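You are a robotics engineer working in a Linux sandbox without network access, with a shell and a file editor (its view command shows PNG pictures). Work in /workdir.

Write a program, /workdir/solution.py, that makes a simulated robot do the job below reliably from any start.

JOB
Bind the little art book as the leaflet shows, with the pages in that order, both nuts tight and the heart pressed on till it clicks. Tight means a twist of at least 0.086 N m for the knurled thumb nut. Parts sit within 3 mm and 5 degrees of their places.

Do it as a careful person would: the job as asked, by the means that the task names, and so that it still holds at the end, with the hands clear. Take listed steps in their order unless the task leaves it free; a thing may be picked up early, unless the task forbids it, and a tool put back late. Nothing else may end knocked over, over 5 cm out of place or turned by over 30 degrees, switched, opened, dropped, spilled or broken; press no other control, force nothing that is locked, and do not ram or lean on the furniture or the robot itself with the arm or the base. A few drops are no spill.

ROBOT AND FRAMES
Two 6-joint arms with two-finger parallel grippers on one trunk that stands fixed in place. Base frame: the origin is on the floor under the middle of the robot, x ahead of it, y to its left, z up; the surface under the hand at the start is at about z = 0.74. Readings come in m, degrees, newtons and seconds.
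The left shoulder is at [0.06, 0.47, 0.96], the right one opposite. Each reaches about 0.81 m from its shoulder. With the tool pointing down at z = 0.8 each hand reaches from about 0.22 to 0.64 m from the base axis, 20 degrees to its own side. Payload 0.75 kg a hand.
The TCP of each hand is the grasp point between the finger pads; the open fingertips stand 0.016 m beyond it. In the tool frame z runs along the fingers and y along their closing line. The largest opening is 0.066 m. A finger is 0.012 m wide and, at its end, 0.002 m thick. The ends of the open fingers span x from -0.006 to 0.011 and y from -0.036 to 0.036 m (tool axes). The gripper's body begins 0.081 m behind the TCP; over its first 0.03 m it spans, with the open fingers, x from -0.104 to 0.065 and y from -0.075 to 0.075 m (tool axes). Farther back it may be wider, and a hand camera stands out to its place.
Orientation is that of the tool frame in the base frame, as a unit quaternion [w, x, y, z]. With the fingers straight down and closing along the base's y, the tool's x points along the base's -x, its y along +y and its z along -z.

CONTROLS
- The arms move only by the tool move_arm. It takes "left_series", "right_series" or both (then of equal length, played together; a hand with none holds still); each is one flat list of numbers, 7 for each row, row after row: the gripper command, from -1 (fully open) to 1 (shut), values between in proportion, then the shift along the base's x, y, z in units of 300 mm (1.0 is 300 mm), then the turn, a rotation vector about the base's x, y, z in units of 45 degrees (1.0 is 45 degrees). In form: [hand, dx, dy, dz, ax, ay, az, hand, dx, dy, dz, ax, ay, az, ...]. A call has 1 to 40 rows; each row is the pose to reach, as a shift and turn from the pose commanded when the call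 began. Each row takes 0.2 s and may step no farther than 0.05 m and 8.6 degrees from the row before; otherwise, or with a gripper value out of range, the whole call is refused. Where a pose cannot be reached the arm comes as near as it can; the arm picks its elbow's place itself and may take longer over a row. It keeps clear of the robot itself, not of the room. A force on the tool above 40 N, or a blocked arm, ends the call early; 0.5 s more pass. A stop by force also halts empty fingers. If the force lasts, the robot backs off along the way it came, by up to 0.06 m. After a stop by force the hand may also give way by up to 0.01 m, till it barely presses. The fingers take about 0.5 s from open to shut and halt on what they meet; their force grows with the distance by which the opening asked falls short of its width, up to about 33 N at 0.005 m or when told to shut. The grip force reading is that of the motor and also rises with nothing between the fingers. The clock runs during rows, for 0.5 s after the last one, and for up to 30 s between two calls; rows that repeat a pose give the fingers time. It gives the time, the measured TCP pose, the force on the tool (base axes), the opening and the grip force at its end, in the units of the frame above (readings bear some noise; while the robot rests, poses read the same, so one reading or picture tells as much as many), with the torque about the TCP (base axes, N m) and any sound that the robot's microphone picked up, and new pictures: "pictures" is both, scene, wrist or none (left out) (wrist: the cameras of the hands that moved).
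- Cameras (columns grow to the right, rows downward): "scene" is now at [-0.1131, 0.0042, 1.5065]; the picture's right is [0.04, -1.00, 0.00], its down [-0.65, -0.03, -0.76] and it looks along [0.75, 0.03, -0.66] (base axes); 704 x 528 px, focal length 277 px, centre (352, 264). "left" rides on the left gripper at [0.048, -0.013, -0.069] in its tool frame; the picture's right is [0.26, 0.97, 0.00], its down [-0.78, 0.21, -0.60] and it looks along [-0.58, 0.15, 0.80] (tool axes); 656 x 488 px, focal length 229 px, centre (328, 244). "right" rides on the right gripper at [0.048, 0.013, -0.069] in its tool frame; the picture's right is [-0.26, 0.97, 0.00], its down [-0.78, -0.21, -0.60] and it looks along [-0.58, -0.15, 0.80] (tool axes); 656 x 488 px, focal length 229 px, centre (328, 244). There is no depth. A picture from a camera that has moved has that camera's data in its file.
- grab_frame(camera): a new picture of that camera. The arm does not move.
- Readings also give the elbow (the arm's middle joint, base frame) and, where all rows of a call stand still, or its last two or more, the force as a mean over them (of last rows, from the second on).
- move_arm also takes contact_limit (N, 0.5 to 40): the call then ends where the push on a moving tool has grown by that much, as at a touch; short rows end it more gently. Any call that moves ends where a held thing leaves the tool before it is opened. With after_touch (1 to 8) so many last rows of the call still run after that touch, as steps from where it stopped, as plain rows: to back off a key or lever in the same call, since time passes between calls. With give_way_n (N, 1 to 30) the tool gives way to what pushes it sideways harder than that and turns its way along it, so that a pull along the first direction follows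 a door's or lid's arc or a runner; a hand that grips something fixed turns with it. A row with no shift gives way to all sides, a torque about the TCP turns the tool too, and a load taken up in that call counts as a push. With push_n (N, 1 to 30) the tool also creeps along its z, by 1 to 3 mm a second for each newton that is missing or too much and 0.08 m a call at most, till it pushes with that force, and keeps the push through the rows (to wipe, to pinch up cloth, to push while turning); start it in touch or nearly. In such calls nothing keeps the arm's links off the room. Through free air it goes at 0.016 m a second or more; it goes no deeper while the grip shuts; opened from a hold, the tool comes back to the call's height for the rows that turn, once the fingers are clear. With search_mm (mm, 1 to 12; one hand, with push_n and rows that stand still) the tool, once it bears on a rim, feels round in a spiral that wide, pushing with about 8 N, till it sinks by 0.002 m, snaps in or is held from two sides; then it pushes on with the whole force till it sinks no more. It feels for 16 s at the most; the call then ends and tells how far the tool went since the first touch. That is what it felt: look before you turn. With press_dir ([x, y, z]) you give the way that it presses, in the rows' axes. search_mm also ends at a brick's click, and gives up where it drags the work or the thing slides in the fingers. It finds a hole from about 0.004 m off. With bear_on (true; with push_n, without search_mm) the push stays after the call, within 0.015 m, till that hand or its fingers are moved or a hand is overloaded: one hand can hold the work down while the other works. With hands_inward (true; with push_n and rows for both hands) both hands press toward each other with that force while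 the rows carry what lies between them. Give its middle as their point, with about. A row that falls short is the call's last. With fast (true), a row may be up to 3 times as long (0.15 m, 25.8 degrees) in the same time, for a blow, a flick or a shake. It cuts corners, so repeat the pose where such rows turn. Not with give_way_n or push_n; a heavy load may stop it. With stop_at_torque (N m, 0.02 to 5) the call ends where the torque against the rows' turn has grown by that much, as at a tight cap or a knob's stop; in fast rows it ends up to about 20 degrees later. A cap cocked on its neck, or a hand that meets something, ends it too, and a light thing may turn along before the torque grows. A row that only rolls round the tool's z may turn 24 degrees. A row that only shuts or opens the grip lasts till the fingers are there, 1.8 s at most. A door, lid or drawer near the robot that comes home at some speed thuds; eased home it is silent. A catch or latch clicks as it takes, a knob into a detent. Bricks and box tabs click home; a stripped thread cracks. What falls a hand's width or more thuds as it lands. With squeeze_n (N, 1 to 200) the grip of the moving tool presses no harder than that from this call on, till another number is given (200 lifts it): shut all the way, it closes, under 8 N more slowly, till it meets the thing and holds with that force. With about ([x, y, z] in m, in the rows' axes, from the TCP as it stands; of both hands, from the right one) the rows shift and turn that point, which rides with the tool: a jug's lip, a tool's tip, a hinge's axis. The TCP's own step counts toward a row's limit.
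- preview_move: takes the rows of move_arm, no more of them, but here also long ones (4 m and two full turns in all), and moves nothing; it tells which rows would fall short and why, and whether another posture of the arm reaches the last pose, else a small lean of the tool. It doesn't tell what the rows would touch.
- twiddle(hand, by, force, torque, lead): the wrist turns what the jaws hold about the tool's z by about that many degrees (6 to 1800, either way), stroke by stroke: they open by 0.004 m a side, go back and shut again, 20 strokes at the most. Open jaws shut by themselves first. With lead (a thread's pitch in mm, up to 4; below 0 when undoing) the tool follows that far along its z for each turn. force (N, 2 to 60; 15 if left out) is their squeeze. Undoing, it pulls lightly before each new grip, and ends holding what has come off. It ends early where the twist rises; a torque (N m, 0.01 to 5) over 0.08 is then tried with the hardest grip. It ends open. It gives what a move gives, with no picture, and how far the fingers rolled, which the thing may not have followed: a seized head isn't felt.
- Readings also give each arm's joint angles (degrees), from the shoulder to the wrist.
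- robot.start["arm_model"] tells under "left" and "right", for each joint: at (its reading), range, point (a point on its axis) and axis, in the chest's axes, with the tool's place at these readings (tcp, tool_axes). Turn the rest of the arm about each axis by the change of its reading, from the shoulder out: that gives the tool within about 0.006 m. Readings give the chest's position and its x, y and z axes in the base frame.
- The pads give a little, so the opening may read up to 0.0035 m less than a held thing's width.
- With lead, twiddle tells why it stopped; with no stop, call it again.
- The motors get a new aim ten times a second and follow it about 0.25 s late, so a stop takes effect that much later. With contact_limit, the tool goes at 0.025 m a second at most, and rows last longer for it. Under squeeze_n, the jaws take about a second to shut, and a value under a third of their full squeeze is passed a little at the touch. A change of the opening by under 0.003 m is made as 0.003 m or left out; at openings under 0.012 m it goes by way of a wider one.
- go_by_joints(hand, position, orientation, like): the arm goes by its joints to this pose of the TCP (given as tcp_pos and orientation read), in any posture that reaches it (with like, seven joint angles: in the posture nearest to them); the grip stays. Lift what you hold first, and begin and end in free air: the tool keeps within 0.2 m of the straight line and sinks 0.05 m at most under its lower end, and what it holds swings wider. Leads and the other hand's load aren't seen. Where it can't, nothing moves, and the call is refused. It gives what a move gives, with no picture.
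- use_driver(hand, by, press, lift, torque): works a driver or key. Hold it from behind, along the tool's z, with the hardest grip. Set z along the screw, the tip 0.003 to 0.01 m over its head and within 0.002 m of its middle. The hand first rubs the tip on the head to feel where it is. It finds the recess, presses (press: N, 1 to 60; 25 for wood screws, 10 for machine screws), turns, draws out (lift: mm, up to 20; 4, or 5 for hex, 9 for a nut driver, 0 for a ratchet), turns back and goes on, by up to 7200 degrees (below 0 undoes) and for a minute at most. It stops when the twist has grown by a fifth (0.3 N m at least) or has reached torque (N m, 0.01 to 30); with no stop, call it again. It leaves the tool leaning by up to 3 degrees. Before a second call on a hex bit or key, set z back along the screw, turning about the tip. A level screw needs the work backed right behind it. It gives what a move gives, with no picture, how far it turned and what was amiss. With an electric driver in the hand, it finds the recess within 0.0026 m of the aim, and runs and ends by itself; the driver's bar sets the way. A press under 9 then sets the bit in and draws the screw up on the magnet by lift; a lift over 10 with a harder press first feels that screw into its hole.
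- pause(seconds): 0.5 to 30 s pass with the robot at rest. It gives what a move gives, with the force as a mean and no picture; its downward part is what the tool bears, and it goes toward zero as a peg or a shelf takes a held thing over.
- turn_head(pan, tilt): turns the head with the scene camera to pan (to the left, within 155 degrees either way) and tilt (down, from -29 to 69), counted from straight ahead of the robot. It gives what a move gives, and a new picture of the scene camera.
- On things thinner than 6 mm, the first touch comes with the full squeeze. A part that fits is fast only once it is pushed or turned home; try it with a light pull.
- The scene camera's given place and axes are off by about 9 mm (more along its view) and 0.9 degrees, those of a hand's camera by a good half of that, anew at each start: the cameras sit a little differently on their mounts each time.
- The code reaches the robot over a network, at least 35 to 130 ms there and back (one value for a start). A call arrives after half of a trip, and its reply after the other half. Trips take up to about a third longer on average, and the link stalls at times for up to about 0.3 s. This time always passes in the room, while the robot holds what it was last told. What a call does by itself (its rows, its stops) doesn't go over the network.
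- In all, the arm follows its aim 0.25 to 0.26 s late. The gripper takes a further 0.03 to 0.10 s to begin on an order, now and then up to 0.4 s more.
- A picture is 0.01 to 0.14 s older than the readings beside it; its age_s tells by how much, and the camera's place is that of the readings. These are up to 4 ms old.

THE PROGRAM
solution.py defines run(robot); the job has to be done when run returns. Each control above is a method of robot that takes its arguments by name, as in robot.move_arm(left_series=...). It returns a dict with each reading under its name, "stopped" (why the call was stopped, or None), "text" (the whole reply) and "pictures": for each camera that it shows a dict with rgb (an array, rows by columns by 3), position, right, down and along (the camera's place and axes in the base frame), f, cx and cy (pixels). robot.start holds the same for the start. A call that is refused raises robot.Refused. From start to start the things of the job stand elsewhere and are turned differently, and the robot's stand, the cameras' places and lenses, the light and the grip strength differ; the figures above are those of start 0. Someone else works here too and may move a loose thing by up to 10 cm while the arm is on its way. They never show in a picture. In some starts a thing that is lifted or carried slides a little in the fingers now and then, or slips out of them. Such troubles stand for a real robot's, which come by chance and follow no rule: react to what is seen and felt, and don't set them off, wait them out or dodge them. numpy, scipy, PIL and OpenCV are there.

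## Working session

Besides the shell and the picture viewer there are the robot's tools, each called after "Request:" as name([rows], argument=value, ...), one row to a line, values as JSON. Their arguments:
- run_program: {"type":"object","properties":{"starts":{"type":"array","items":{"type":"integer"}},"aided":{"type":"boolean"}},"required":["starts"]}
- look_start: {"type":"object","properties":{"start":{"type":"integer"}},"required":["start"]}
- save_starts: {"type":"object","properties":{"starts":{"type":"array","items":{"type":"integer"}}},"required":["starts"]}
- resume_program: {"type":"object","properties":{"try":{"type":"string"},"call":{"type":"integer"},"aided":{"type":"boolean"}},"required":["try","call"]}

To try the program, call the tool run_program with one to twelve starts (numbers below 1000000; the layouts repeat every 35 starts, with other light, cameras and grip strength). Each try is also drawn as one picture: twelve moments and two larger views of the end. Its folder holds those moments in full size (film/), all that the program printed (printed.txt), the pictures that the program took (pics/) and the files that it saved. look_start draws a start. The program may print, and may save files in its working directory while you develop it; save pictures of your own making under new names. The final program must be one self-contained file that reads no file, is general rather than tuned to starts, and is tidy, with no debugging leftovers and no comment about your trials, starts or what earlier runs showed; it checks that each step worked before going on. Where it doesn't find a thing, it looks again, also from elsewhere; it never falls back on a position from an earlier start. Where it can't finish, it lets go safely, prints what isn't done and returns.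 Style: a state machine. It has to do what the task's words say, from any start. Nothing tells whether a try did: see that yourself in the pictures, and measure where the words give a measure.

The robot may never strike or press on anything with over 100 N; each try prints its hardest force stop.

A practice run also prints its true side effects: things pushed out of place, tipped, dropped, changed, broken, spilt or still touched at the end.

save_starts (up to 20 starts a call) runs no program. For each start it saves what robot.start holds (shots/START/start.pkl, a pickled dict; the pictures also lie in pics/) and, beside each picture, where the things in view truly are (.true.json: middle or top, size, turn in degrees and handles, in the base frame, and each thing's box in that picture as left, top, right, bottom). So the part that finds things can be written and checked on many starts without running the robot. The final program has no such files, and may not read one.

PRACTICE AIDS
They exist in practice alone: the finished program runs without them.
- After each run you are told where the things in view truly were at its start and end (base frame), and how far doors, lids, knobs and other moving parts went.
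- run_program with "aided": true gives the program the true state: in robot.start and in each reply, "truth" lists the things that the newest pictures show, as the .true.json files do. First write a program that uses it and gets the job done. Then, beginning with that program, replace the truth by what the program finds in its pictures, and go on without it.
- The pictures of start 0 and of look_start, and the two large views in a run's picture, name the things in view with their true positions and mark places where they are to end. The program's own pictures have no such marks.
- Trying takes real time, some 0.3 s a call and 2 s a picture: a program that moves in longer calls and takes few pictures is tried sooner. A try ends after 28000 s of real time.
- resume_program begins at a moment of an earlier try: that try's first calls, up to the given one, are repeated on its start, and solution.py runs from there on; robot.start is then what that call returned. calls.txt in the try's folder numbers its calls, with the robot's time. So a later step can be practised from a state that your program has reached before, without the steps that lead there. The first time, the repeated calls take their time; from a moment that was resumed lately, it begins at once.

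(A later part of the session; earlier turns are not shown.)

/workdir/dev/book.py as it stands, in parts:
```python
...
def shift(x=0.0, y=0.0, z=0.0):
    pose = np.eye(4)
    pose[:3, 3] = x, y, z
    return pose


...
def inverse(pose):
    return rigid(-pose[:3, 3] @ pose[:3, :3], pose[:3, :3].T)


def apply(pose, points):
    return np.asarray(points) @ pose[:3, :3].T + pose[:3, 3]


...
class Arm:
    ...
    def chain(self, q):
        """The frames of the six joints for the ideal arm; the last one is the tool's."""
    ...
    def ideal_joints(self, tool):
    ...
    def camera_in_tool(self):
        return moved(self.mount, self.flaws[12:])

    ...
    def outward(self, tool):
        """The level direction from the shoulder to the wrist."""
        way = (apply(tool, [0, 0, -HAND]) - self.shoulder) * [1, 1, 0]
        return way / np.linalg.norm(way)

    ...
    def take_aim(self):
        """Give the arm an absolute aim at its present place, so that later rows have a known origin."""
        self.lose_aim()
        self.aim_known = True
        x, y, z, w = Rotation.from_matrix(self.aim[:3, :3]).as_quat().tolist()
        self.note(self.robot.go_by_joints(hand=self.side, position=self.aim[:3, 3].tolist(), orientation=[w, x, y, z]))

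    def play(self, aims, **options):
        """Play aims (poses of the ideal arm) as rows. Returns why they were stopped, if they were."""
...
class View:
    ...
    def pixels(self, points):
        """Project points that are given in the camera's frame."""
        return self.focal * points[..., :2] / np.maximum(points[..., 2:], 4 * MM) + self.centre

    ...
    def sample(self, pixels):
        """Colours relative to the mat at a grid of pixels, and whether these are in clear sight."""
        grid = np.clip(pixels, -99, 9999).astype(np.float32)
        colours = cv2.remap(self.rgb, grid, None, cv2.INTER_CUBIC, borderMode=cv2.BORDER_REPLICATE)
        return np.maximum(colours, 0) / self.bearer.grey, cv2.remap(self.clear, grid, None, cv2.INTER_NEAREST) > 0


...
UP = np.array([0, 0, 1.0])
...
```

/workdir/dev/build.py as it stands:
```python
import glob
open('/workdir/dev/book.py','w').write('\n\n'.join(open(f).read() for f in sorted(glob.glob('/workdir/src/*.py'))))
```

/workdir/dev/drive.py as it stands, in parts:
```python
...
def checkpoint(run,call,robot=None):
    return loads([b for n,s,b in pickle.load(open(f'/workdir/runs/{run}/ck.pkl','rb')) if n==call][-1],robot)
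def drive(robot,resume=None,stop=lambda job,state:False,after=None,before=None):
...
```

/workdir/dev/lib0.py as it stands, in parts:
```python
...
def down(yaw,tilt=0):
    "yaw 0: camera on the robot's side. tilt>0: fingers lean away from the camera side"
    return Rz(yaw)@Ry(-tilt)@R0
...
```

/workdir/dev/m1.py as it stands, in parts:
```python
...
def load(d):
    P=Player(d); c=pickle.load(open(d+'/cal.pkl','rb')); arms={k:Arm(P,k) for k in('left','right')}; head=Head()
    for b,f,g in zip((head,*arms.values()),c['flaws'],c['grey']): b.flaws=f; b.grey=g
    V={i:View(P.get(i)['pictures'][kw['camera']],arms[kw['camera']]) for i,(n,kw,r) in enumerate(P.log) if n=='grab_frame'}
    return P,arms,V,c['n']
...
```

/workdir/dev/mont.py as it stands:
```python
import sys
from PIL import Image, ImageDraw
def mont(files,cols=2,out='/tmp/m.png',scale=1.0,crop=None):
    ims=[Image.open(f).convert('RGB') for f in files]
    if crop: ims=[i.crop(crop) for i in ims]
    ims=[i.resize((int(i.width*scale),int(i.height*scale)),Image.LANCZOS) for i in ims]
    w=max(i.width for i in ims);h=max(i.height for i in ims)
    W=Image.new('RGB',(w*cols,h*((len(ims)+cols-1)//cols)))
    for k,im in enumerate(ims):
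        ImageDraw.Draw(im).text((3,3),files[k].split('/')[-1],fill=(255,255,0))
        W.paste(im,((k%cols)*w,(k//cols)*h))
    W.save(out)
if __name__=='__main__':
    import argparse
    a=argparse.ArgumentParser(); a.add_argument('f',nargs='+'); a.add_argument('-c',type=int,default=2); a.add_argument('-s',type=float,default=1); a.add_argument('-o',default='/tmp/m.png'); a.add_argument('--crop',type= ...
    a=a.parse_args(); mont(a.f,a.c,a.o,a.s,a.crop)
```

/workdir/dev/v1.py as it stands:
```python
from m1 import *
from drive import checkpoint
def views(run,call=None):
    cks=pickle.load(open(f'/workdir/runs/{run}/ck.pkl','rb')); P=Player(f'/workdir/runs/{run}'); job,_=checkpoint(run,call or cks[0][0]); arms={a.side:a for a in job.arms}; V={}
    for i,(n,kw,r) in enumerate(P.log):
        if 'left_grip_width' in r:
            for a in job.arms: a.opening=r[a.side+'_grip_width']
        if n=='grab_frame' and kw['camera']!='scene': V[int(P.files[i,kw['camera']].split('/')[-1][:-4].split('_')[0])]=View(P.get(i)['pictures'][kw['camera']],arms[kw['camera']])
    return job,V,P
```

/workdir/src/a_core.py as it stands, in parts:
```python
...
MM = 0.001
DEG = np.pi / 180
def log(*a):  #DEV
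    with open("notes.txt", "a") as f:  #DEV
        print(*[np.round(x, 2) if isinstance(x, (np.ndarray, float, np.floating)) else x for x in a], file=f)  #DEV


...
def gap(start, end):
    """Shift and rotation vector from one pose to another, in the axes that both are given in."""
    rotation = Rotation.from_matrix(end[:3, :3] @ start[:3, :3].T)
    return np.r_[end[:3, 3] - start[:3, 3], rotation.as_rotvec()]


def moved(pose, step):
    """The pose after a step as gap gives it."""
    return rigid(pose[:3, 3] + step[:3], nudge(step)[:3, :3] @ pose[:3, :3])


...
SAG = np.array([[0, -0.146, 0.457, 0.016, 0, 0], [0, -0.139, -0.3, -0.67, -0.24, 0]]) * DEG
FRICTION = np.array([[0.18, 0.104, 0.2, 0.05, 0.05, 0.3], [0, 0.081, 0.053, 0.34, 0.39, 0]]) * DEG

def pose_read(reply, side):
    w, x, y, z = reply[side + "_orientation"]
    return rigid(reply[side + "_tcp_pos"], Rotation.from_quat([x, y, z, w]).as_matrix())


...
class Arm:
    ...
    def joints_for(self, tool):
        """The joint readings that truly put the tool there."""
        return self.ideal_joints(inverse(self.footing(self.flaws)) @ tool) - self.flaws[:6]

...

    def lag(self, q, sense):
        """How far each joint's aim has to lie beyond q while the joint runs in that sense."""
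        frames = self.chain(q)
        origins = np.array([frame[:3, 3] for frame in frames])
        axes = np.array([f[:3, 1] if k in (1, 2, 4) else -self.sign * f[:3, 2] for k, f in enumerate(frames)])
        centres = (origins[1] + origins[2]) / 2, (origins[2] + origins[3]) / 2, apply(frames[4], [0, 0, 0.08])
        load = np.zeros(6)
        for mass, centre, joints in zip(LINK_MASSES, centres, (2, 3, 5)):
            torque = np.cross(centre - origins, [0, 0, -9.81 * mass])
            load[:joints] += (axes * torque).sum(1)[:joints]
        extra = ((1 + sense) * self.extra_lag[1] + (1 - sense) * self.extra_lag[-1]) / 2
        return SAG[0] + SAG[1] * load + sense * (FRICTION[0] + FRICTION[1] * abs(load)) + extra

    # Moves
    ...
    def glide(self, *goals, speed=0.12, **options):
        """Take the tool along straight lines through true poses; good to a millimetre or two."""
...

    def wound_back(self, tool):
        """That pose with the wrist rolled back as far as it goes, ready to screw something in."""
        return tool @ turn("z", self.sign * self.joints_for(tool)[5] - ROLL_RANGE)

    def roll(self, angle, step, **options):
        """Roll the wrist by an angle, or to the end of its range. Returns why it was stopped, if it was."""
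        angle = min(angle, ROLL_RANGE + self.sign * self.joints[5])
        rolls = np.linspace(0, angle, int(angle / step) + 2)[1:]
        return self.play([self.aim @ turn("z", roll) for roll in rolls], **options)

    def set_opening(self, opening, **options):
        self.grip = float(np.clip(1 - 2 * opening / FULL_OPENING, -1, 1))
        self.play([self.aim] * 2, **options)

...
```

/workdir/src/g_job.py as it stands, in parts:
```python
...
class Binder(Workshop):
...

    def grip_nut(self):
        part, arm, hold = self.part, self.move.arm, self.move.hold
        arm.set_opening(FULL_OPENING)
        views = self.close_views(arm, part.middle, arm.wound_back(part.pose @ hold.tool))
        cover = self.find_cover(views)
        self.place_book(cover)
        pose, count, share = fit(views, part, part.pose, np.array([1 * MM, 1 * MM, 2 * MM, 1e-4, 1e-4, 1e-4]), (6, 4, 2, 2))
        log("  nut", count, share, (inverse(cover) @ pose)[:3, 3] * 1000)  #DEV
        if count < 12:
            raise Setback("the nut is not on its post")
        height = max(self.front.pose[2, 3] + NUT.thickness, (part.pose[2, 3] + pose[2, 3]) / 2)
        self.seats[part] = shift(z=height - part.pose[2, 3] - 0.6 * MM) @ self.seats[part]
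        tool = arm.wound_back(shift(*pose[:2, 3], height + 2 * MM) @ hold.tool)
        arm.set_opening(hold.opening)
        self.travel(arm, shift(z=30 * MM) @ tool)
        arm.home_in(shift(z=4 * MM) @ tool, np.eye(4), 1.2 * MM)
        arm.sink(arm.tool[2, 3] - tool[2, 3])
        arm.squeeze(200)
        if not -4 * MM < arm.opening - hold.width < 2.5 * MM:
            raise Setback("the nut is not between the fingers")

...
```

Request:
resume_program(try="029_start14", call=957, aided=true)

```text
start 14: the program ran to its end; ended at 1452 s after 80 calls; force stops 0; side effects: none; picture: runs/030_start14/film.png
truly, at the start (base frame, m): back cover middle [0.446, 0.081, 0.777], turned 142.0 degrees; painted page middle [0.448, 0.263, 0.756], turned -88.0 degrees; spacer strip middle [0.308, -0.231, 0.755], turned -90.0 degrees; painted page middle [0.348, 0.408, 0.756], turned -92.0 degrees; spacer strip middle [0.354, -0.232, 0.755], turned -90.0 degrees; painted page middle [0.447, -0.087, 0.756], turned -88.0 degrees; spacer strip middle [0.4, -0.232, 0.755], turned -90.0 degrees; painted page middle [0.548, 0.408, 0.756], turned -92.0 degrees; spacer strip middle [0.446, -0.232, 0.755], turned -90.0 degrees; painted page middle [0.347, -0.087, 0.756], turned -88.0 degrees; spacer strip middle [0.492, -0.232, 0.755], turned -90.0 degrees; painted page middle [0.348, 0.263, 0.756], turned -92.0 degrees; spacer strip middle [0.538, -0.232, 0.755], turned -90.0 degrees; painted page middle [0.448, 0.408, 0.756], turned -88.0 degrees; spacer strip middle [0.584, -0.232, 0.755], turned -90.0 degrees; front cover middle [0.547, -0.087, 0.757], turned -90.0 degrees
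truly, at the end (base frame, m): back cover middle [0.359, 0.063, 0.777], turned -113.0 degrees; painted page middle [0.359, 0.063, 0.755], turned -113.0 degrees; painted page middle [0.359, 0.063, 0.762], turned -113.0 degrees; painted page middle [0.359, 0.063, 0.768], turned -113.0 degrees; painted page middle [0.359, 0.063, 0.774], turned -114.0 degrees; painted page middle [0.359, 0.063, 0.781], turned -114.0 degrees; painted page middle [0.359, 0.063, 0.787], turned -114.0 degrees; painted page middle [0.359, 0.063, 0.794], turned -113.0 degrees; spacer strip middle [0.378, 0.055, 0.794], turned -114.0 degrees; front cover middle [0.36, 0.063, 0.801], turned -114.0 degrees; knurled thumb nut middle [0.391, 0.088, 0.806], turned 120.0 degrees; knurled thumb nut middle [0.574, 0.174, 0.752], turned 128.0 degrees; resin heart middle [0.565, 0.089, 0.751], turned -19.0 degrees; binding board middle [0.448, 0.087, 0.746], turned -90.0 degrees; art book leaflet middle [0.797, 0.133, 0.873], turned -99.0 degrees
after
    self.grip_nut(); show('regrip')
    ~~~~~~~~~~~~~^^
  File "/workdir/dev/book.py", line 1533, in grip_nut
    cover = self.find_cover(views)
  File "/workdir/dev/book.py", line 1494, in find_cover
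    raise Setback("the book is not where it was")
book.Setback: the book is not where it was
```

```bash
cd /workdir; grep -v "  home" runs/030_start14/notes.txt | cut -c1-330 | sed 's/None \[\]//; s/  */ /g'
```

```text
{'front cover': {'name': 'front cover', 'centre': [0.333, 0.072, 0.801], 'size': [0.11, 0.058, 0.008], 'yaw': -93.0, 'tilt': 2, 'foot_top_z': [0.795, 0.807]}, 'knurled thumb nut': {'name': 'knurled thumb nut', 'centre': [0.356, 0.107, 0.806], 'size': [0.021, 0.021, 0.012], 'yaw': -86.0, 'tilt': 0, 'foot_top_z': [0.8, 0.812]}}
stop 0 [357.09 108.1 820.34] [ 0.2 -0.3 2.6] -0.15 J6 7.71 lag 0.05 stopped in row 21 (left hand): the torque grew by the amount asked; the commanded pose is now the measured one ['stopped in row 21 (left hand): the torque grew by the amount asked; the commanded pose is now the measured one'] [(-93.0, 0.801), (-86.0, 0.806)]
more 20 [361.27 104.35 816.99] [-4.4 4.5 18.1] 0.16 J6 -10.82 lag -1.42 [(-94.0, 0.801), (-88.0, 0.806)]
more 40 [360.67 102.77 817.19] [-2.9 2.9 17.6] 0.15 J6 -30.48 lag -1.75 [(-95.0, 0.801), (-106.0, 0.806)]
more 60 [360.48 102.17 817.01] [-3.5 3. 18.5] 0.12 J6 -50.47 lag -1.76 [(-95.0, 0.801), (-125.0, 0.806)]
more 80 [359.98 102.07 816.92] [-3.4 3.5 20.1] 0.14 J6 -70.66 lag -1.58 [(-96.0, 0.801), (-145.0, 0.806)]
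more 100 [359.78 102.07 816.9 ] [-3.7 2.3 18.4] 0.15 J6 -90.53 lag -1.71 [(-96.0, 0.801), (-165.0, 0.806)]
more 120 [360.17 102.38 816.7 ] [-2.9 3.1 17.7] 0.15 J6 -110.58 lag -1.66 [(-97.0, 0.801)]
more 140 [360.98 102.79 816.39] [-3.2 4.1 17.7] 0.14 J6 -130.5 lag -1.74 [(-97.0, 0.801)]
more 160 [362.43 103.11 816.3 ] [-2. 2.9 16.5] 0.13 J6 -150.89 lag -1.35 [(-98.0, 0.801)]
 cover 117 0.87 [-0.64 0.51 -1.2 ] [-0.82 1.71 -0.2 ]
 nut 36 0.56 [-35.22 -0.06 11.56]
regrip 160 [365.45 101.75 821.44] [ 1.8 -0.5 4.8] -0.04 J6 158.22 lag 0.47 [(-98.0, 0.801), (135.0, 0.806)]
more 180 [366.42 99.16 816.97] [-2.1 4.8 17.7] 0.08 J6 139.12 lag -0.42 [(-98.0, 0.801), (128.0, 0.806)]
more 200 [366.31 98.17 816.89] [-2.9 4.6 17.4] 0.15 J6 119.03 lag -0.34 [(-99.0, 0.8), (108.0, 0.805)]
more 220 [366.12 97.98 816.8 ] [-3.2 3.9 18.3] 0.15 J6 99.05 lag -0.35 [(-99.0, 0.8), (88.0, 0.805)]
more 240 [365.11 97.16 816.7 ] [-5.1 2.6 19.7] 0.29 J6 79.51 lag -0.82 [(-100.0, 0.8), (78.0, 0.805)]
more 260 [362.91 97.02 816.42] [-5.7 6.3 19.5] 0.14 J6 59.14 lag -0.45 [(-101.0, 0.8), (77.0, 0.805)]
more 280 [364.32 97.94 816.61] [-3.5 2.6 17.2] 0.25 J6 39.3 lag -0.6 [(-103.0, 0.8), (74.0, 0.805)]
 STOPPED stopped in row 6 (left hand): the held thing left the tool; the commanded pose is now the measured one []
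more 300 [364.71 98.44 816.98] [-0.7 1.6 2.7] -0.08 J6 24.85 lag 0.08 stopped in row 6 (left hand): the held thing left the tool; the commanded pose is now the measured one ['stopped in row 6 (left hand): the held thing left the tool; the commanded pose is now the measured one'] [(-107.0, 0.801), (87.0, 0.806)]
more 320 [366.37 94.47 815.95] [-5.6 6.1 20.8] 0.14 J6 5.87 lag -0.94 [(-109.0, 0.801), (90.0, 0.805)]
more 340 [366.56 91.72 816.08] [-2.9 3.4 15.2] 0.08 J6 -14.39 lag -0.68 [(-109.0, 0.801), (94.0, 0.806)]
more 360 [367.39 89.94 816.19] [-3.7 3. 18.2] 0.09 J6 -34.07 lag -1.0 [(-110.0, 0.801), (94.0, 0.805)]
more 380 [368.11 89.14 816.19] [-3.9 1.2 19. ] 0.08 J6 -54.16 lag -0.91 [(-110.0, 0.801)]
more 400 [368.12 89.34 816.18] [-4.8 3.4 18.1] 0.12 J6 -74.2 lag -0.87 [(-111.0, 0.8)]
more 420 [368.19 91.35 816.18] [-4.3 3.7 18.9] 0.23 J6 -93.61 lag -1.46 [(-111.0, 0.8)]
more 440 [368.09 92.43 815.95] [-4.3 4.4 18.6] 0.14 J6 -113.78 lag -1.29 [(-112.0, 0.801), (103.0, 0.805)]
more 460 [368.83 91.55 815.87] [-3.3 3. 17.6] 0.05 J6 -134.38 lag -0.69 [(-112.0, 0.8), (117.0, 0.806)]
more 480 [369.43 90.56 815.89] [-2.6 2. 18.1] 0.02 J6 -154.37 lag -0.69 [(-113.0, 0.8), (116.0, 0.806)]
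 cover 8 0.06 [ 4.31 7.33 -1.27] [-13.21 2.69 -4.14]
Traceback (most recent call last):
 File "/workdir/dev/drive.py", line 35, in drive
 if after: after(job)
 ~~~~~^^^^^
 File "solution.py", line 17, in after
 self.grip_nut(); show('regrip')
 ~~~~~~~~~~~~~^^
 File "/workdir/dev/book.py", line 1533, in grip_nut
 cover = self.find_cover(views)
 File "/workdir/dev/book.py", line 1494, in find_cover
 raise Setback("the book is not where it was")
book.Setback: the book is not where it was
```

```bash
cd /workdir
cat > solution.py <<'E'
import sys; sys.path.insert(0,'/workdir/dev')
from drive import *
def after(self):
    arm=self.move.arm; D=[]
    arm.take_aim()
    def rec():
        D.append((arm.ideal_joints(arm.aim),arm.joints,arm.force,np.array(arm.reply['left_ft_torque']),arm.tool))
    rec(); out=arm.outward(arm.tool); side=np.cross(UP,out)
    for st in [-UP]*5+[-out]*3+[side,side,-side,-side,-side,-side,side,side]+[out]*3+[UP]*5:
        arm.play([shift(*st*.004)@arm.aim]*2); rec()
    pickle.dump(D,open('D.pkl','wb'))
def run(robot):
    drive(robot,("029_start14",957),after=after)
E
```

```text
(no output)
```

Request:
resume_program(try="029_start14", call=957)

```text
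start 14: the program ran to its end; ended at 1377 s after 25 calls; force stops 0; side effects: bind nut0 is still touched; picture: runs/031_start14/film.png
truly, at the start (base frame, m): back cover middle [0.446, 0.081, 0.777], turned 142.0 degrees; painted page middle [0.448, 0.263, 0.756], turned -88.0 degrees; spacer strip middle [0.308, -0.231, 0.755], turned -90.0 degrees; painted page middle [0.348, 0.408, 0.756], turned -92.0 degrees; spacer strip middle [0.354, -0.232, 0.755], turned -90.0 degrees; painted page middle [0.447, -0.087, 0.756], turned -88.0 degrees; spacer strip middle [0.4, -0.232, 0.755], turned -90.0 degrees; painted page middle [0.548, 0.408, 0.756], turned -92.0 degrees; spacer strip middle [0.446, -0.232, 0.755], turned -90.0 degrees; painted page middle [0.347, -0.087, 0.756], turned -88.0 degrees; spacer strip middle [0.492, -0.232, 0.755], turned -90.0 degrees; painted page middle [0.348, 0.263, 0.756], turned -92.0 degrees; spacer strip middle [0.538, -0.232, 0.755], turned -90.0 degrees; painted page middle [0.448, 0.408, 0.756], turned -88.0 degrees; spacer strip middle [0.584, -0.232, 0.755], turned -90.0 degrees; front cover middle [0.547, -0.087, 0.757], turned -90.0 degrees
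truly, at the end (base frame, m): back cover middle [0.331, 0.075, 0.777], turned -94.0 degrees; painted page middle [0.331, 0.075, 0.756], turned -94.0 degrees; spacer strip middle [0.351, 0.074, 0.789], turned -94.0 degrees; painted page middle [0.332, 0.075, 0.762], turned -94.0 degrees; spacer strip middle [0.351, 0.074, 0.782], turned -94.0 degrees; painted page middle [0.332, 0.075, 0.769], turned -94.0 degrees; spacer strip middle [0.351, 0.074, 0.776], turned -94.0 degrees; painted page middle [0.332, 0.075, 0.775], turned -94.0 degrees; painted page middle [0.331, 0.075, 0.782], turned -94.0 degrees; spacer strip middle [0.352, 0.073, 0.757], turned -94.0 degrees; painted page middle [0.331, 0.075, 0.788], turned -94.0 degrees; spacer strip middle [0.351, 0.073, 0.77], turned -94.0 degrees; painted page middle [0.331, 0.075, 0.795], turned -94.0 degrees; spacer strip middle [0.351, 0.074, 0.795], turned -94.0 degrees; front cover middle [0.331, 0.075, 0.802], turned -94.0 degrees; knurled thumb nut middle [0.354, 0.109, 0.807], turned -86.0 degrees
```

```bash
cd /workdir/dev; cat > k1.py <<'E'
from v1 import *
job,_=checkpoint('029_start14',957); arm=job.arms[0]
D=pickle.load(open('/workdir/runs/031_start14/D.pkl','rb')); X=[];Y=[]
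for a,q,f,t,tool in D:
    fr=arm.chain(q); o=np.array([x[:3,3] for x in fr]); ax=np.array([x[:3,1] if k in (1,2,4) else -arm.sign*x[:3,2] for k,x in enumerate(fr)])
    tau=(ax*(np.cross(fr[-1][:3,3]-o,f)+t)).sum(1); X.append((a-q)/DEG); Y.append(-tau)
    print((tool[:3,3]*1000).round(1),f,X[-1],Y[-1])
X=np.array(X);Y=np.array(Y)
for k in range(6): p=np.polyfit(X[:,k],Y[:,k],1); print(k+1,p,np.std(Y[:,k]-np.polyval(p,X[:,k])).round(3),np.ptp(X[:,k]).round(2))
E
python3 k1.py
```

```text
[357.4 107.9 820.2] [-0.4  0.6  0.2] [ 0.01 -1.12 -0.58 -0.02  0.02 -0.23] [ 0.   -0.07 -0.27  0.03 -0.2   0.03]
[358.4 107.3 820.1] [0.2 0.9 0.7] [ 0.02 -0.71 -0.46  0.1  -0.15 -0.19] [ 0.35  0.14 -0.14  0.13 -0.23 -0.01]
[359.  106.6 820. ] [-1.2  1.2  6.4] [ 0.02 -0.32 -0.33  0.09 -0.38 -0.18] [-0.08  2.64  0.89 -0.   -0.47  0.  ]
[359.9 105.9 820.2] [-2.4  3.7 10.2] [ 0.03  0.1  -0.17  0.15 -0.62 -0.22] [ 0.25  4.03  0.88  0.08 -1.01 -0.01]
[362.  105.2 819.6] [-0.5  3.6 13.3] [ 0.13  0.49 -0.12  0.27 -0.46 -0.15] [ 0.89  5.74  2.2   0.32 -0.68  0.02]
[362.8 104.5 818.3] [-2.1  3.5 14.2] [ 0.15  0.81 -0.13  0.24 -0.41 -0.16] [ 0.25  6.06  2.12  0.15 -0.82  0.04]
[360.9 104.4 817.3] [ 0.1 -0.1 14.3] [ 0.02  0.46  0.3   0.12 -0.1  -0.18] [-0.02  6.78  3.74  0.11  0.12  0.03]
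[360.5 104.5 817.3] [ 3.1 -3.8 11.7] [ 0.01  0.11  0.95  0.07  0.02 -0.16] [ 0.01  6.14  4.71  0.06  0.97 -0.02]
[359.7 106.  817.5] [ 5.7 -7.3  9.4] [ 0.05 -0.03  1.25  0.05  0.2  -0.12] [-0.1   5.78  5.83  0.06  1.94 -0.01]
[359.4 106.3 817.4] [ 3.4 -4.8 10.2] [-0.41 -0.    1.18 -0.03  0.2  -0.43] [-0.13  5.67  4.81 -0.    1.28 -0.07]
[359.4 106.8 817.4] [ 2.9 -5.4 11.1] [-0.83  0.04  1.11 -0.17  0.18 -0.41] [-0.5   6.11  5.09 -0.13  1.32 -0.06]
[359.3 107.1 817.4] [ 3.  -4.6 11.5] [-0.32  0.08  1.04 -0.18  0.2   0.11] [-0.25  6.27  5.05 -0.05  1.27 -0.04]
[359.2 107.3 817.4] [ 2.2 -3.  12.1] [ 0.16  0.1   0.99 -0.1   0.2   0.4 ] [-0.14  6.3   4.56  0.04  0.93  0.04]
[359.1 107.4 817.5] [ 2.8 -2.2 11.1] [ 0.64  0.12  0.97 -0.07  0.18  0.41] [0.31 5.85 4.27 0.15 0.92 0.04]
[358.7 107.5 817.5] [ 5.  -1.2 12.3] [1.03 0.17 0.88 0.17 0.22 0.35] [1.41 6.47 4.78 0.54 1.02 0.03]
[358.6 107.6 817.5] [ 3.9 -3.4 10.5] [ 0.54  0.17  0.89  0.16  0.18 -0.21] [ 0.41  5.71  4.62  0.12  1.15 -0.02]
[358.4 107.5 817.5] [ 3.6 -2.4 12.9] [ 0.03  0.17  0.88  0.09  0.17 -0.38] [ 0.67  6.62  4.81  0.14  0.9  -0.08]
[358.2 107.5 817.5] [ 0.4  1.2 10.8] [ 0.01  0.67 -0.04  0.12  0.33 -0.41] [ 0.56  5.09  2.65  0.16  0.06 -0.06]
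[358.7 107.2 817.4] [-3.4  5.4 15. ] [ 0.03  0.78 -0.26  0.1  -0.34 -0.35] [ 0.43  6.2   1.61  0.09 -1.12 -0.05]
[359.1 106.8 817.1] [-5.6  6.7 16.9] [ 0.03  1.04 -0.81  0.11 -0.5  -0.36] [-0.01  6.65  1.12 -0.03 -1.71 -0.02]
[359.5 106.3 817.1] [-3.6  4.8 11.6] [ 0.02  0.49 -0.69  0.12 -0.14 -0.38] [ 0.17  4.63  0.83  0.03 -1.12 -0.04]
[359.5 106.2 817.3] [-2.4  2.1  6.5] [ 0.02 -0.01 -0.62  0.14  0.13 -0.4 ] [-0.19  2.67  0.59 -0.03 -0.55 -0.05]
[358.3 107.5 817.3] [-1.3  2.2  0.2] [ 0.04 -0.42 -0.73  0.05  0.09 -0.33] [ 0.25 -0.14 -0.73  0.03 -0.37 -0.06]
[356.9 109.1 817.9] [-3.9  2.9 -1.9] [ 0.03 -0.84 -0.72  0.06 -0.25 -0.35] [-0.51 -1.56 -2.17 -0.16 -0.93 -0.04]
[356.1 109.9 818.1] [-2.3  2.8 -2.6] [ 0.02 -1.24 -0.84  0.04 -0.11 -0.36] [ 0.04 -1.72 -1.94 -0.   -0.7  -0.04]
1 [0.87 0.11] 0.303 1.86
2 [4.09 4.14] 1.471 2.29
3 [2.99 1.92] 0.754 2.09
4 [0.66 0.03] 0.116 0.45
5 [2.9  0.21] 0.594 0.95
6 [0.11 0.  ] 0.027 0.84
```

```bash
cd /workdir; python3 - <<'E'
s=open('src/a_core.py').read()
s=s.replace('''FRICTION = np.array''','''COMPLIANCE = np.array([1.2, 0.22, 0.27, 1.0, 0.35, 7.0]) * DEG
FRICTION = np.array''')
s=s.replace('''    def lag(self, q, sense):
        """How far each joint's aim has to lie beyond q while the joint runs in that sense."""
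        frames = self.chain(q)
        origins = np.array([frame[:3, 3] for frame in frames])
        axes = np.array([f[:3, 1] if k in (1, 2, 4) else -self.sign * f[:3, 2] for k, f in enumerate(frames)])
''','''    def lag(self, q, sense, push=0.0):
        """How far each joint's aim has to lie beyond q while the joint runs in that sense, and
        while the tool pushes straight down."""
        frames = self.chain(q)
        origins = np.array([frame[:3, 3] for frame in frames])
        axes = np.array([f[:3, 1] if k in (1, 2, 4) else -self.sign * f[:3, 2] for k, f in enumerate(frames)])
        pushing = (axes * np.cross(self.chain(q + self.flaws[:6])[-1][:3, 3] - origins, [0, 0, -push])).sum(1)
''')
s=s.replace('''        return SAG[0] + SAG[1] * load + sense * (FRICTION[0] + FRICTION[1] * abs(load)) + extra
''','''        return SAG[0] + SAG[1] * load + sense * (FRICTION[0] + FRICTION[1] * abs(load)) + extra + COMPLIANCE * pushing
''')
s=s.replace('''        pushing = (axes * np.cross(self.chain(q + self.flaws[:6])[-1][:3, 3] - origins, [0, 0, -push])).sum(1)
''','''        pushing = np.zeros(6)
        if push:
            true = self.chain(q + self.flaws[:6])
            pushing = np.array([(f[:3, 1] if k in (1, 2, 4) else -self.sign * f[:3, 2]) @ np.cross(true[-1][:3, 3] - f[:3, 3], [0, 0, -push])
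                                for k, f in enumerate(true)])
''')
s=s.replace('''    def wound_back(self''','''    def bear_down(self, force, depth=0.0):
        """Push straight down with about that force on what the tool rests on, or will within depth."""
        q = self.joints_for(shift(z=-depth) @ self.tool)
        step = gap(self.aim, self.chain(q + self.lag(q, np.zeros(6), force))[-1])
        rows = int(np.linalg.norm(step[:3]) / (3 * MM)) + 1
        self.sense, self.preload = np.zeros(6), 0.0
        return self.play([moved(self.aim, step * (k + 1) / rows) for k in range(rows)])

    @property
    def twist(self):
        """The torque against screwing in, with the wrist's own friction."""
        return -np.dot(self.reply[self.side + "_ft_torque"], pose_read(self.reply, self.side)[:3, 2])

    def wound_back(self''')
open('src/a_core.py','w').write(s)
s=open('src/g_job.py').read()
s=s.replace("def grip_nut(self):","def grip_nut(self, rise=2 * MM):").replace("height + 2 * MM) @ hold.tool)","height + rise) @ hold.tool)")
open('src/g_job.py','w').write(s)
E
python3 dev/build.py
cat > solution.py <<'E'
import sys; sys.path.insert(0,'/workdir/dev')
from drive import *
def after(self):
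    arm=self.move.arm; tot=0
    def show(tag,pic=True):
        q=arm.ideal_joints(arm.aim)[5]; tr={}
        if pic:
            r=self.robot.grab_frame(camera='left')
            tr={t['name']:t for t in r['truth'] if t['name'] in('front cover','knurled thumb nut') and t['centre'][2]>.79}
        log(tag,tot,(arm.tool[:3,3] * 1000).round(1), arm.force, arm.twist,'lag',(q-arm.joints[5])/DEG, arm.opening*1000,arm.reply['stopped'],[l for l in arm.reply['text'].split('\n') if not l.startswith(('left','right','chest','head','t:'))],[t['yaw'] for t in tr.values()])
    arm.take_aim(); arm.set_opening(.034); arm.glide(shift(z=.03)@arm.tool)
    self.grip_nut(-1.5*MM); show('regrip')
    arm.bear_down(16,1.5*MM); show('pressed',False)
    arm.bear_down(16); show('pressed',False)
    for k in range(40):
        a=20 if k<7 else 6
        if arm.roll(a*DEG,3.1*DEG) or arm.joints[5]<-155*DEG: break
        tot+=a; show('more',k%3==0)
        if tot>250: break
    arm.bear_down(0); show('eased'); arm.set_opening(.034); show('open'); arm.glide(shift(z=.03)@arm.tool); show('up')
    self.robot.pause(seconds=20); show('later')
def run(robot):
    drive(robot,("029_start14",957),after=after)
E
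```

```text
(no output)
```

Request:
resume_program(try="029_start14", call=957, aided=true)

```text
start 14: the program ran to its end; ended at 1438 s after 64 calls; force stops 0; side effects: none; picture: runs/032_start14/film.png
truly, at the start (base frame, m): back cover middle [0.446, 0.081, 0.777], turned 142.0 degrees; painted page middle [0.448, 0.263, 0.756], turned -88.0 degrees; spacer strip middle [0.308, -0.231, 0.755], turned -90.0 degrees; painted page middle [0.348, 0.408, 0.756], turned -92.0 degrees; spacer strip middle [0.354, -0.232, 0.755], turned -90.0 degrees; painted page middle [0.447, -0.087, 0.756], turned -88.0 degrees; spacer strip middle [0.4, -0.232, 0.755], turned -90.0 degrees; painted page middle [0.548, 0.408, 0.756], turned -92.0 degrees; spacer strip middle [0.446, -0.232, 0.755], turned -90.0 degrees; painted page middle [0.347, -0.087, 0.756], turned -88.0 degrees; spacer strip middle [0.492, -0.232, 0.755], turned -90.0 degrees; painted page middle [0.348, 0.263, 0.756], turned -92.0 degrees; spacer strip middle [0.538, -0.232, 0.755], turned -90.0 degrees; painted page middle [0.448, 0.408, 0.756], turned -88.0 degrees; spacer strip middle [0.584, -0.232, 0.755], turned -90.0 degrees; front cover middle [0.547, -0.087, 0.757], turned -90.0 degrees
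truly, at the end (base frame, m): back cover middle [0.33, 0.076, 0.777], turned -95.0 degrees; painted page middle [0.33, 0.076, 0.755], turned -95.0 degrees; spacer strip middle [0.35, 0.075, 0.788], turned -95.0 degrees; painted page middle [0.331, 0.076, 0.762], turned -95.0 degrees; spacer strip middle [0.35, 0.075, 0.782], turned -95.0 degrees; painted page middle [0.331, 0.076, 0.768], turned -95.0 degrees; spacer strip middle [0.35, 0.075, 0.775], turned -95.0 degrees; painted page middle [0.331, 0.076, 0.774], turned -95.0 degrees; spacer strip middle [0.35, 0.074, 0.763], turned -95.0 degrees; painted page middle [0.33, 0.076, 0.781], turned -95.0 degrees; spacer strip middle [0.351, 0.074, 0.756], turned -95.0 degrees; painted page middle [0.33, 0.076, 0.787], turned -95.0 degrees; spacer strip middle [0.35, 0.074, 0.769], turned -95.0 degrees; painted page middle [0.33, 0.076, 0.794], turned -95.0 degrees; spacer strip middle [0.35, 0.075, 0.794], turned -95.0 degrees; front cover middle [0.33, 0.077, 0.801], turned -95.0 degrees
```

```bash
cd /workdir; grep -v "  home" runs/032_start14/notes.txt | cut -c1-230 | sed 's/None \[\]//; s/  */ /g'
```

```text
 cover 109 0.89 [-0.26 -0.74 -1. ] [-1.05 1.88 -0.64]
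 nut 35 0.55 [-34.89 0.07 12.27]
regrip 0 [356.6 108.3 818.4] [ 1.3 -0.6 6.2] 0.01 lag 0.21 19.7 [-93.0, -86.0]
pressed 0 [356.8 108.3 818.2] [ 0.1 -0.3 13.8] 0.01 lag -0.0 19.7 []
pressed 0 [356.8 108.3 818.2] [ 1.2 -2. 13.5] 0.04 lag 0.02 19.7 []
more 20 [356.9 108.5 817.1] [ 3.2 -2.6 12.4] 0.1 lag -0.57 20.0 [-93.0, -101.0]
more 40 [357. 108.6 817.1] [ 1.2 -1.4 12.6] 0.09 lag -0.55 20.0 []
more 60 [357.1 108.7 817. ] [-1.2 0. 11.1] 0.09 lag -0.53 20.0 []
more 80 [357. 108.8 816.9] [-0.3 -0.9 10.6] 0.11 lag -0.63 20.0 [-93.0, -161.0]
more 100 [357. 108.7 816.8] [ 1.1 -1.9 12.3] 0.08 lag -0.66 20.0 []
more 120 [357. 108.6 816.8] [ 1. -1. 11.4] 0.16 lag -0.39 20.0 []
more 140 [356.8 108.6 816.8] [-0.3 -0.6 10.6] 0.16 lag -0.28 20.0 [-93.0, 139.0]
more 146 [356.8 108.6 816.7] [ 0.8 -0.7 11.2] 0.13 lag -0.36 20.0 []
more 152 [356.7 108.6 816.7] [ 1. -0.7 12.3] 0.13 lag -0.46 20.0 []
more 158 [356.7 108.6 816.7] [ 0.2 -0.3 12.4] 0.14 lag -0.66 20.0 [-93.0, 121.0]
more 164 [356.6 108.7 816.7] [ 0.8 -1.2 10.8] 0.14 lag -0.45 20.0 []
more 170 [356.5 108.7 816.7] [ 0.6 -0.7 12.3] 0.12 lag -0.65 20.0 []
more 176 [356.5 108.8 816.7] [ 1.2 -0.3 11.3] 0.14 lag -0.63 20.0 [-94.0, 103.0]
more 182 [356.4 108.8 816.6] [ 1.4 -0.8 10.8] 0.12 lag -0.62 20.0 []
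more 188 [356.1 108.9 816.6] [-0.1 -0.8 10.7] 0.11 lag -0.56 20.0 []
more 194 [356.1 109. 816.6] [-0.4 -0.2 10.9] 0.12 lag -0.76 20.0 [-94.0, 85.0]
more 200 [355.8 109.3 816.5] [-1.5 0.1 10.9] 0.27 lag -0.87 20.0 []
more 206 [355.9 109.4 816.5] [ 0.4 0.5 11.1] 0.2 lag -0.78 20.0 []
more 212 [355.8 109. 816.4] [-0.2 -1. 11. ] 0.14 lag -0.47 20.0 [-94.0, 84.0]
more 218 [355.4 108.6 816. ] [-1.2 0.8 11.9] 0.18 lag -0.84 20.0 []
more 224 [355.6 109.1 816. ] [ 0.4 -0.1 12.5] 0.22 lag -0.52 19.7 []
more 230 [356. 109.3 816.2] [ 0.2 -1. 13.1] 0.19 lag -0.46 19.7 [-95.0, 83.0]
more 236 [356.4 109.6 816.1] [ 0.8 -0.9 14.3] 0.24 lag -0.65 19.7 []
more 242 [357. 110.1 816.2] [-0.8 1. 9.6] 0.26 lag -0.57 19.7 []
more 248 [357.6 110.9 816.4] [ 1.5 0.3 12.3] 0.22 lag -0.44 20.0 [-96.0]
more 254 [358.9 111. 816.1] [ 0.9 -0.1 12.5] 0.16 lag -0.55 19.7 []
eased 254 [358.9 110.9 816.3] [ 0.3 -0.1 -1. ] -0.04 lag 0.29 19.7 [-96.0]
open 254 [359.2 110.6 816.4] [-0.2 0.1 -1.1] 0.01 lag 0.28 33.8 [-95.0]
up 254 [359.5 110.2 846. ] [-0.7 0.3 -2.7] -0.02 lag 0.03 33.8 [-95.0]
later 254 [359.5 110.2 846. ] [-0.7 0.3 -2.7] -0.02 lag 0.03 33.8 [-95.0]
```

```bash
cd /workdir/dev; cp ../runs/029_start14/ck.pkl ../runs/032_start14/ck.pkl; cp ../runs/029_start14/ck.pkl ../runs/030_start14/ck.pkl; cat > n6.py <<'E'
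from v1 import *
import sys
for run in sys.argv[1:]:
  job,V,P=views(run)
  arm=job.arms[0]; ks=[k for k in sorted(V) if V[k].opening<.025 and V[k].opening>.015]; rows=[]; last=None; print(run)
  eye=arm.camera_in_tool()[:3,3]
  for k in ks:
    v=V[k]
    a=np.arctan2(eye[1],eye[0])+np.radians(np.arange(-50,50,.5))
    pts=np.array([np.c_[.0104*np.cos(a),.0104*np.sin(a),0*a+z] for z in np.linspace(.006,.015,10)])
    col,_=v.sample(v.pixels(apply(inverse(arm.camera_in_tool()),pts)))
    g=np.log(col.sum(2)+.2); g=g-gaussian_filter1d(g,14,axis=1); p=g[2:].mean(0)*np.hanning(len(a))
    z=(p*np.exp(24j*a)).sum()
    cc=0 if last is None else np.corrcoef(p,last)[0,1]; last=p
    print(k,round(v.stance[5]/DEG),round(abs(z),2),round(np.angle(z)/DEG),round(cc,2),end=' | ')
    rows+=[cv2.resize(np.clip(col*300,0,255),None,fx=2,fy=2),np.zeros((2,2*len(a),3))]
  print()
  cv2.imwrite(f'/tmp/{run}.png',np.vstack(rows)[...,::-1].astype(np.uint8))
E
python3 n6.py 029_start14 030_start14 032_start14 2>&1 | grep -v WARN; python3 mont.py /tmp/029_start14.png /tmp/030_start14.png /tmp/032_start14.png -c 3
```

```text
029_start14
1027 8 5.42 -11 0 | 1032 -1 0.66 -141 0.43 | 1037 -11 1.41 -85 0.6 | 1042 -21 2.03 -152 0.49 | 1047 -31 2.47 -140 0.75 | 1052 -40 3.78 179 0.56 | 1057 -51 2.25 144 0.69 | 1062 -61 3.14 -22 0.29 | 1067 -71 3.66 -171 0.09 | 1073 -81 3.23 -167 0.68 | 1078 -91 2.11 -170 0.66 | 1083 -101 1.83 -170 0.67 | 1088 -111 1.61 -131 0.68 | 1093 -121 1.43 -146 0.82 | 1098 -131 1.23 -99 0.56 | 1103 -141 1.11 -130 0.46 | 1108 -151 2.03 -150 0.71 | 1113 -161 1.83 171 0.62 | 1118 -171 1.82 -173 0.53 | 
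030_start14
1025 8 4.39 -8 0 | 1027 -11 0.5 169 0.06 | 1029 -31 3.65 -21 -0.11 | 1031 -51 4.67 -12 0.63 | 1033 -71 1.45 147 -0.11 | 1035 -91 2.98 -47 -0.41 | 1037 -111 1.63 166 -0.12 | 1039 -131 1.14 -121 0.37 | 1041 -151 1.76 125 -0.24 | 1063 158 1.5 -86 -0.34 | 1065 139 0.75 17 -0.16 | 1067 119 0.98 18 0.52 | 1069 99 0.51 144 0.32 | 1071 80 0.29 166 0.12 | 1073 59 0.9 114 0.47 | 1075 39 1.22 174 0.28 | 
032_start14
1044 158 3.54 -154 0 | 1048 139 0.86 111 -0.09 | 1052 79 0.71 91 0.42 | 1056 19 1.16 77 0.65 | 1060 1 2.46 92 0.74 | 1064 -17 2.48 71 0.72 | 1068 -35 2.75 80 0.87 | 1072 -53 1.65 11 -0.18 | 1076 -71 1.39 38 -0.19 | 1080 -89 2.43 -17 0.13 | 1084 -95 1.26 118 -0.21 | 
```

View /tmp/m.png

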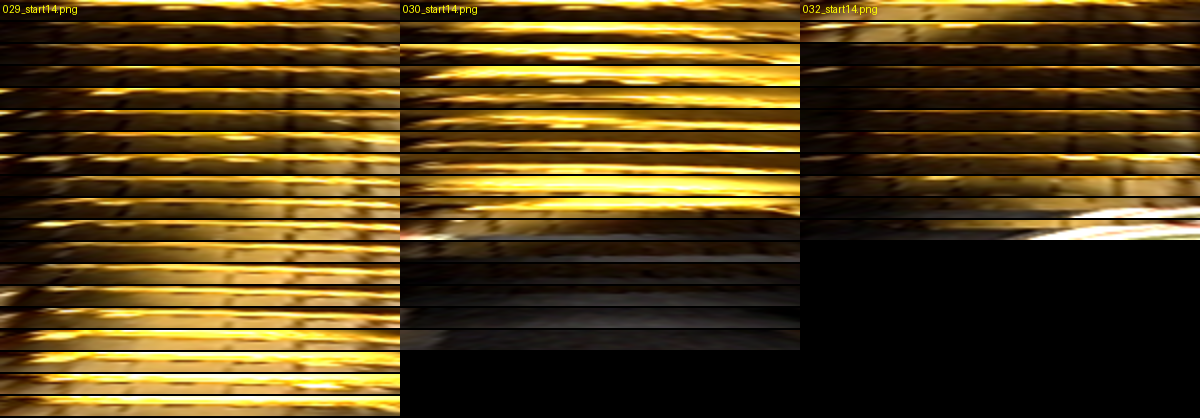

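```bash
cd /workdir
python3 - <<'E'
import json,glob
seen=set()
for f in sorted(glob.glob('/workdir/shots/*/pics/*.true.json')):
    for t in json.load(open(f))['things']:
        if t['name'] in('binding board','resin heart','knurled thumb nut','art book leaflet'):
            k=(t['name'],tuple(t['size']),tuple(t['foot_top_z']))
            if k not in seen: seen.add(k); print(k)
E
grep -n "def lag" -A22 src/a_core.py; ls shots
```

```text
213:    def lag(self, q, sense, push=0.0):
214-        """How far each joint's aim has to lie beyond q while the joint runs in that sense, and
215-        while the tool pushes straight down."""
216-        frames = self.chain(q)
217-        origins = np.array([frame[:3, 3] for frame in frames])
218-        axes = np.array([f[:3, 1] if k in (1, 2, 4) else -self.sign * f[:3, 2] for k, f in enumerate(frames)])
219-        pushing = np.zeros(6)
220-        if push:
221-            true = self.chain(q + self.flaws[:6])
222-            pushing = np.array([(f[:3, 1] if k in (1, 2, 4) else -self.sign * f[:3, 2]) @ np.cross(true[-1][:3, 3] - f[:3, 3], [0, 0, -push])
223-                                for k, f in enumerate(true)])
224-        centres = (origins[1] + origins[2]) / 2, (origins[2] + origins[3]) / 2, apply(frames[4], [0, 0, 0.08])
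225-        load = np.zeros(6)
226-        for mass, centre, joints in zip(LINK_MASSES, centres, (2, 3, 5)):
227-            torque = np.cross(centre - origins, [0, 0, -9.81 * mass])
228-            load[:joints] += (axes * torque).sum(1)[:joints]
229-        extra = ((1 + sense) * self.extra_lag[1] + (1 - sense) * self.extra_lag[-1]) / 2
230-        return SAG[0] + SAG[1] * load + sense * (FRICTION[0] + FRICTION[1] * abs(load)) + extra + COMPLIANCE * pushing
231-
232-    # Moves
233-
234-    def note(self, reply):
235-        """Take in a reply. Joint angles and tool pose are both rounded, so they are fitted together."""
0
1
10
11
12
13
14
15
16
17
18
19
2
3
4
5
6
7
8
9
```

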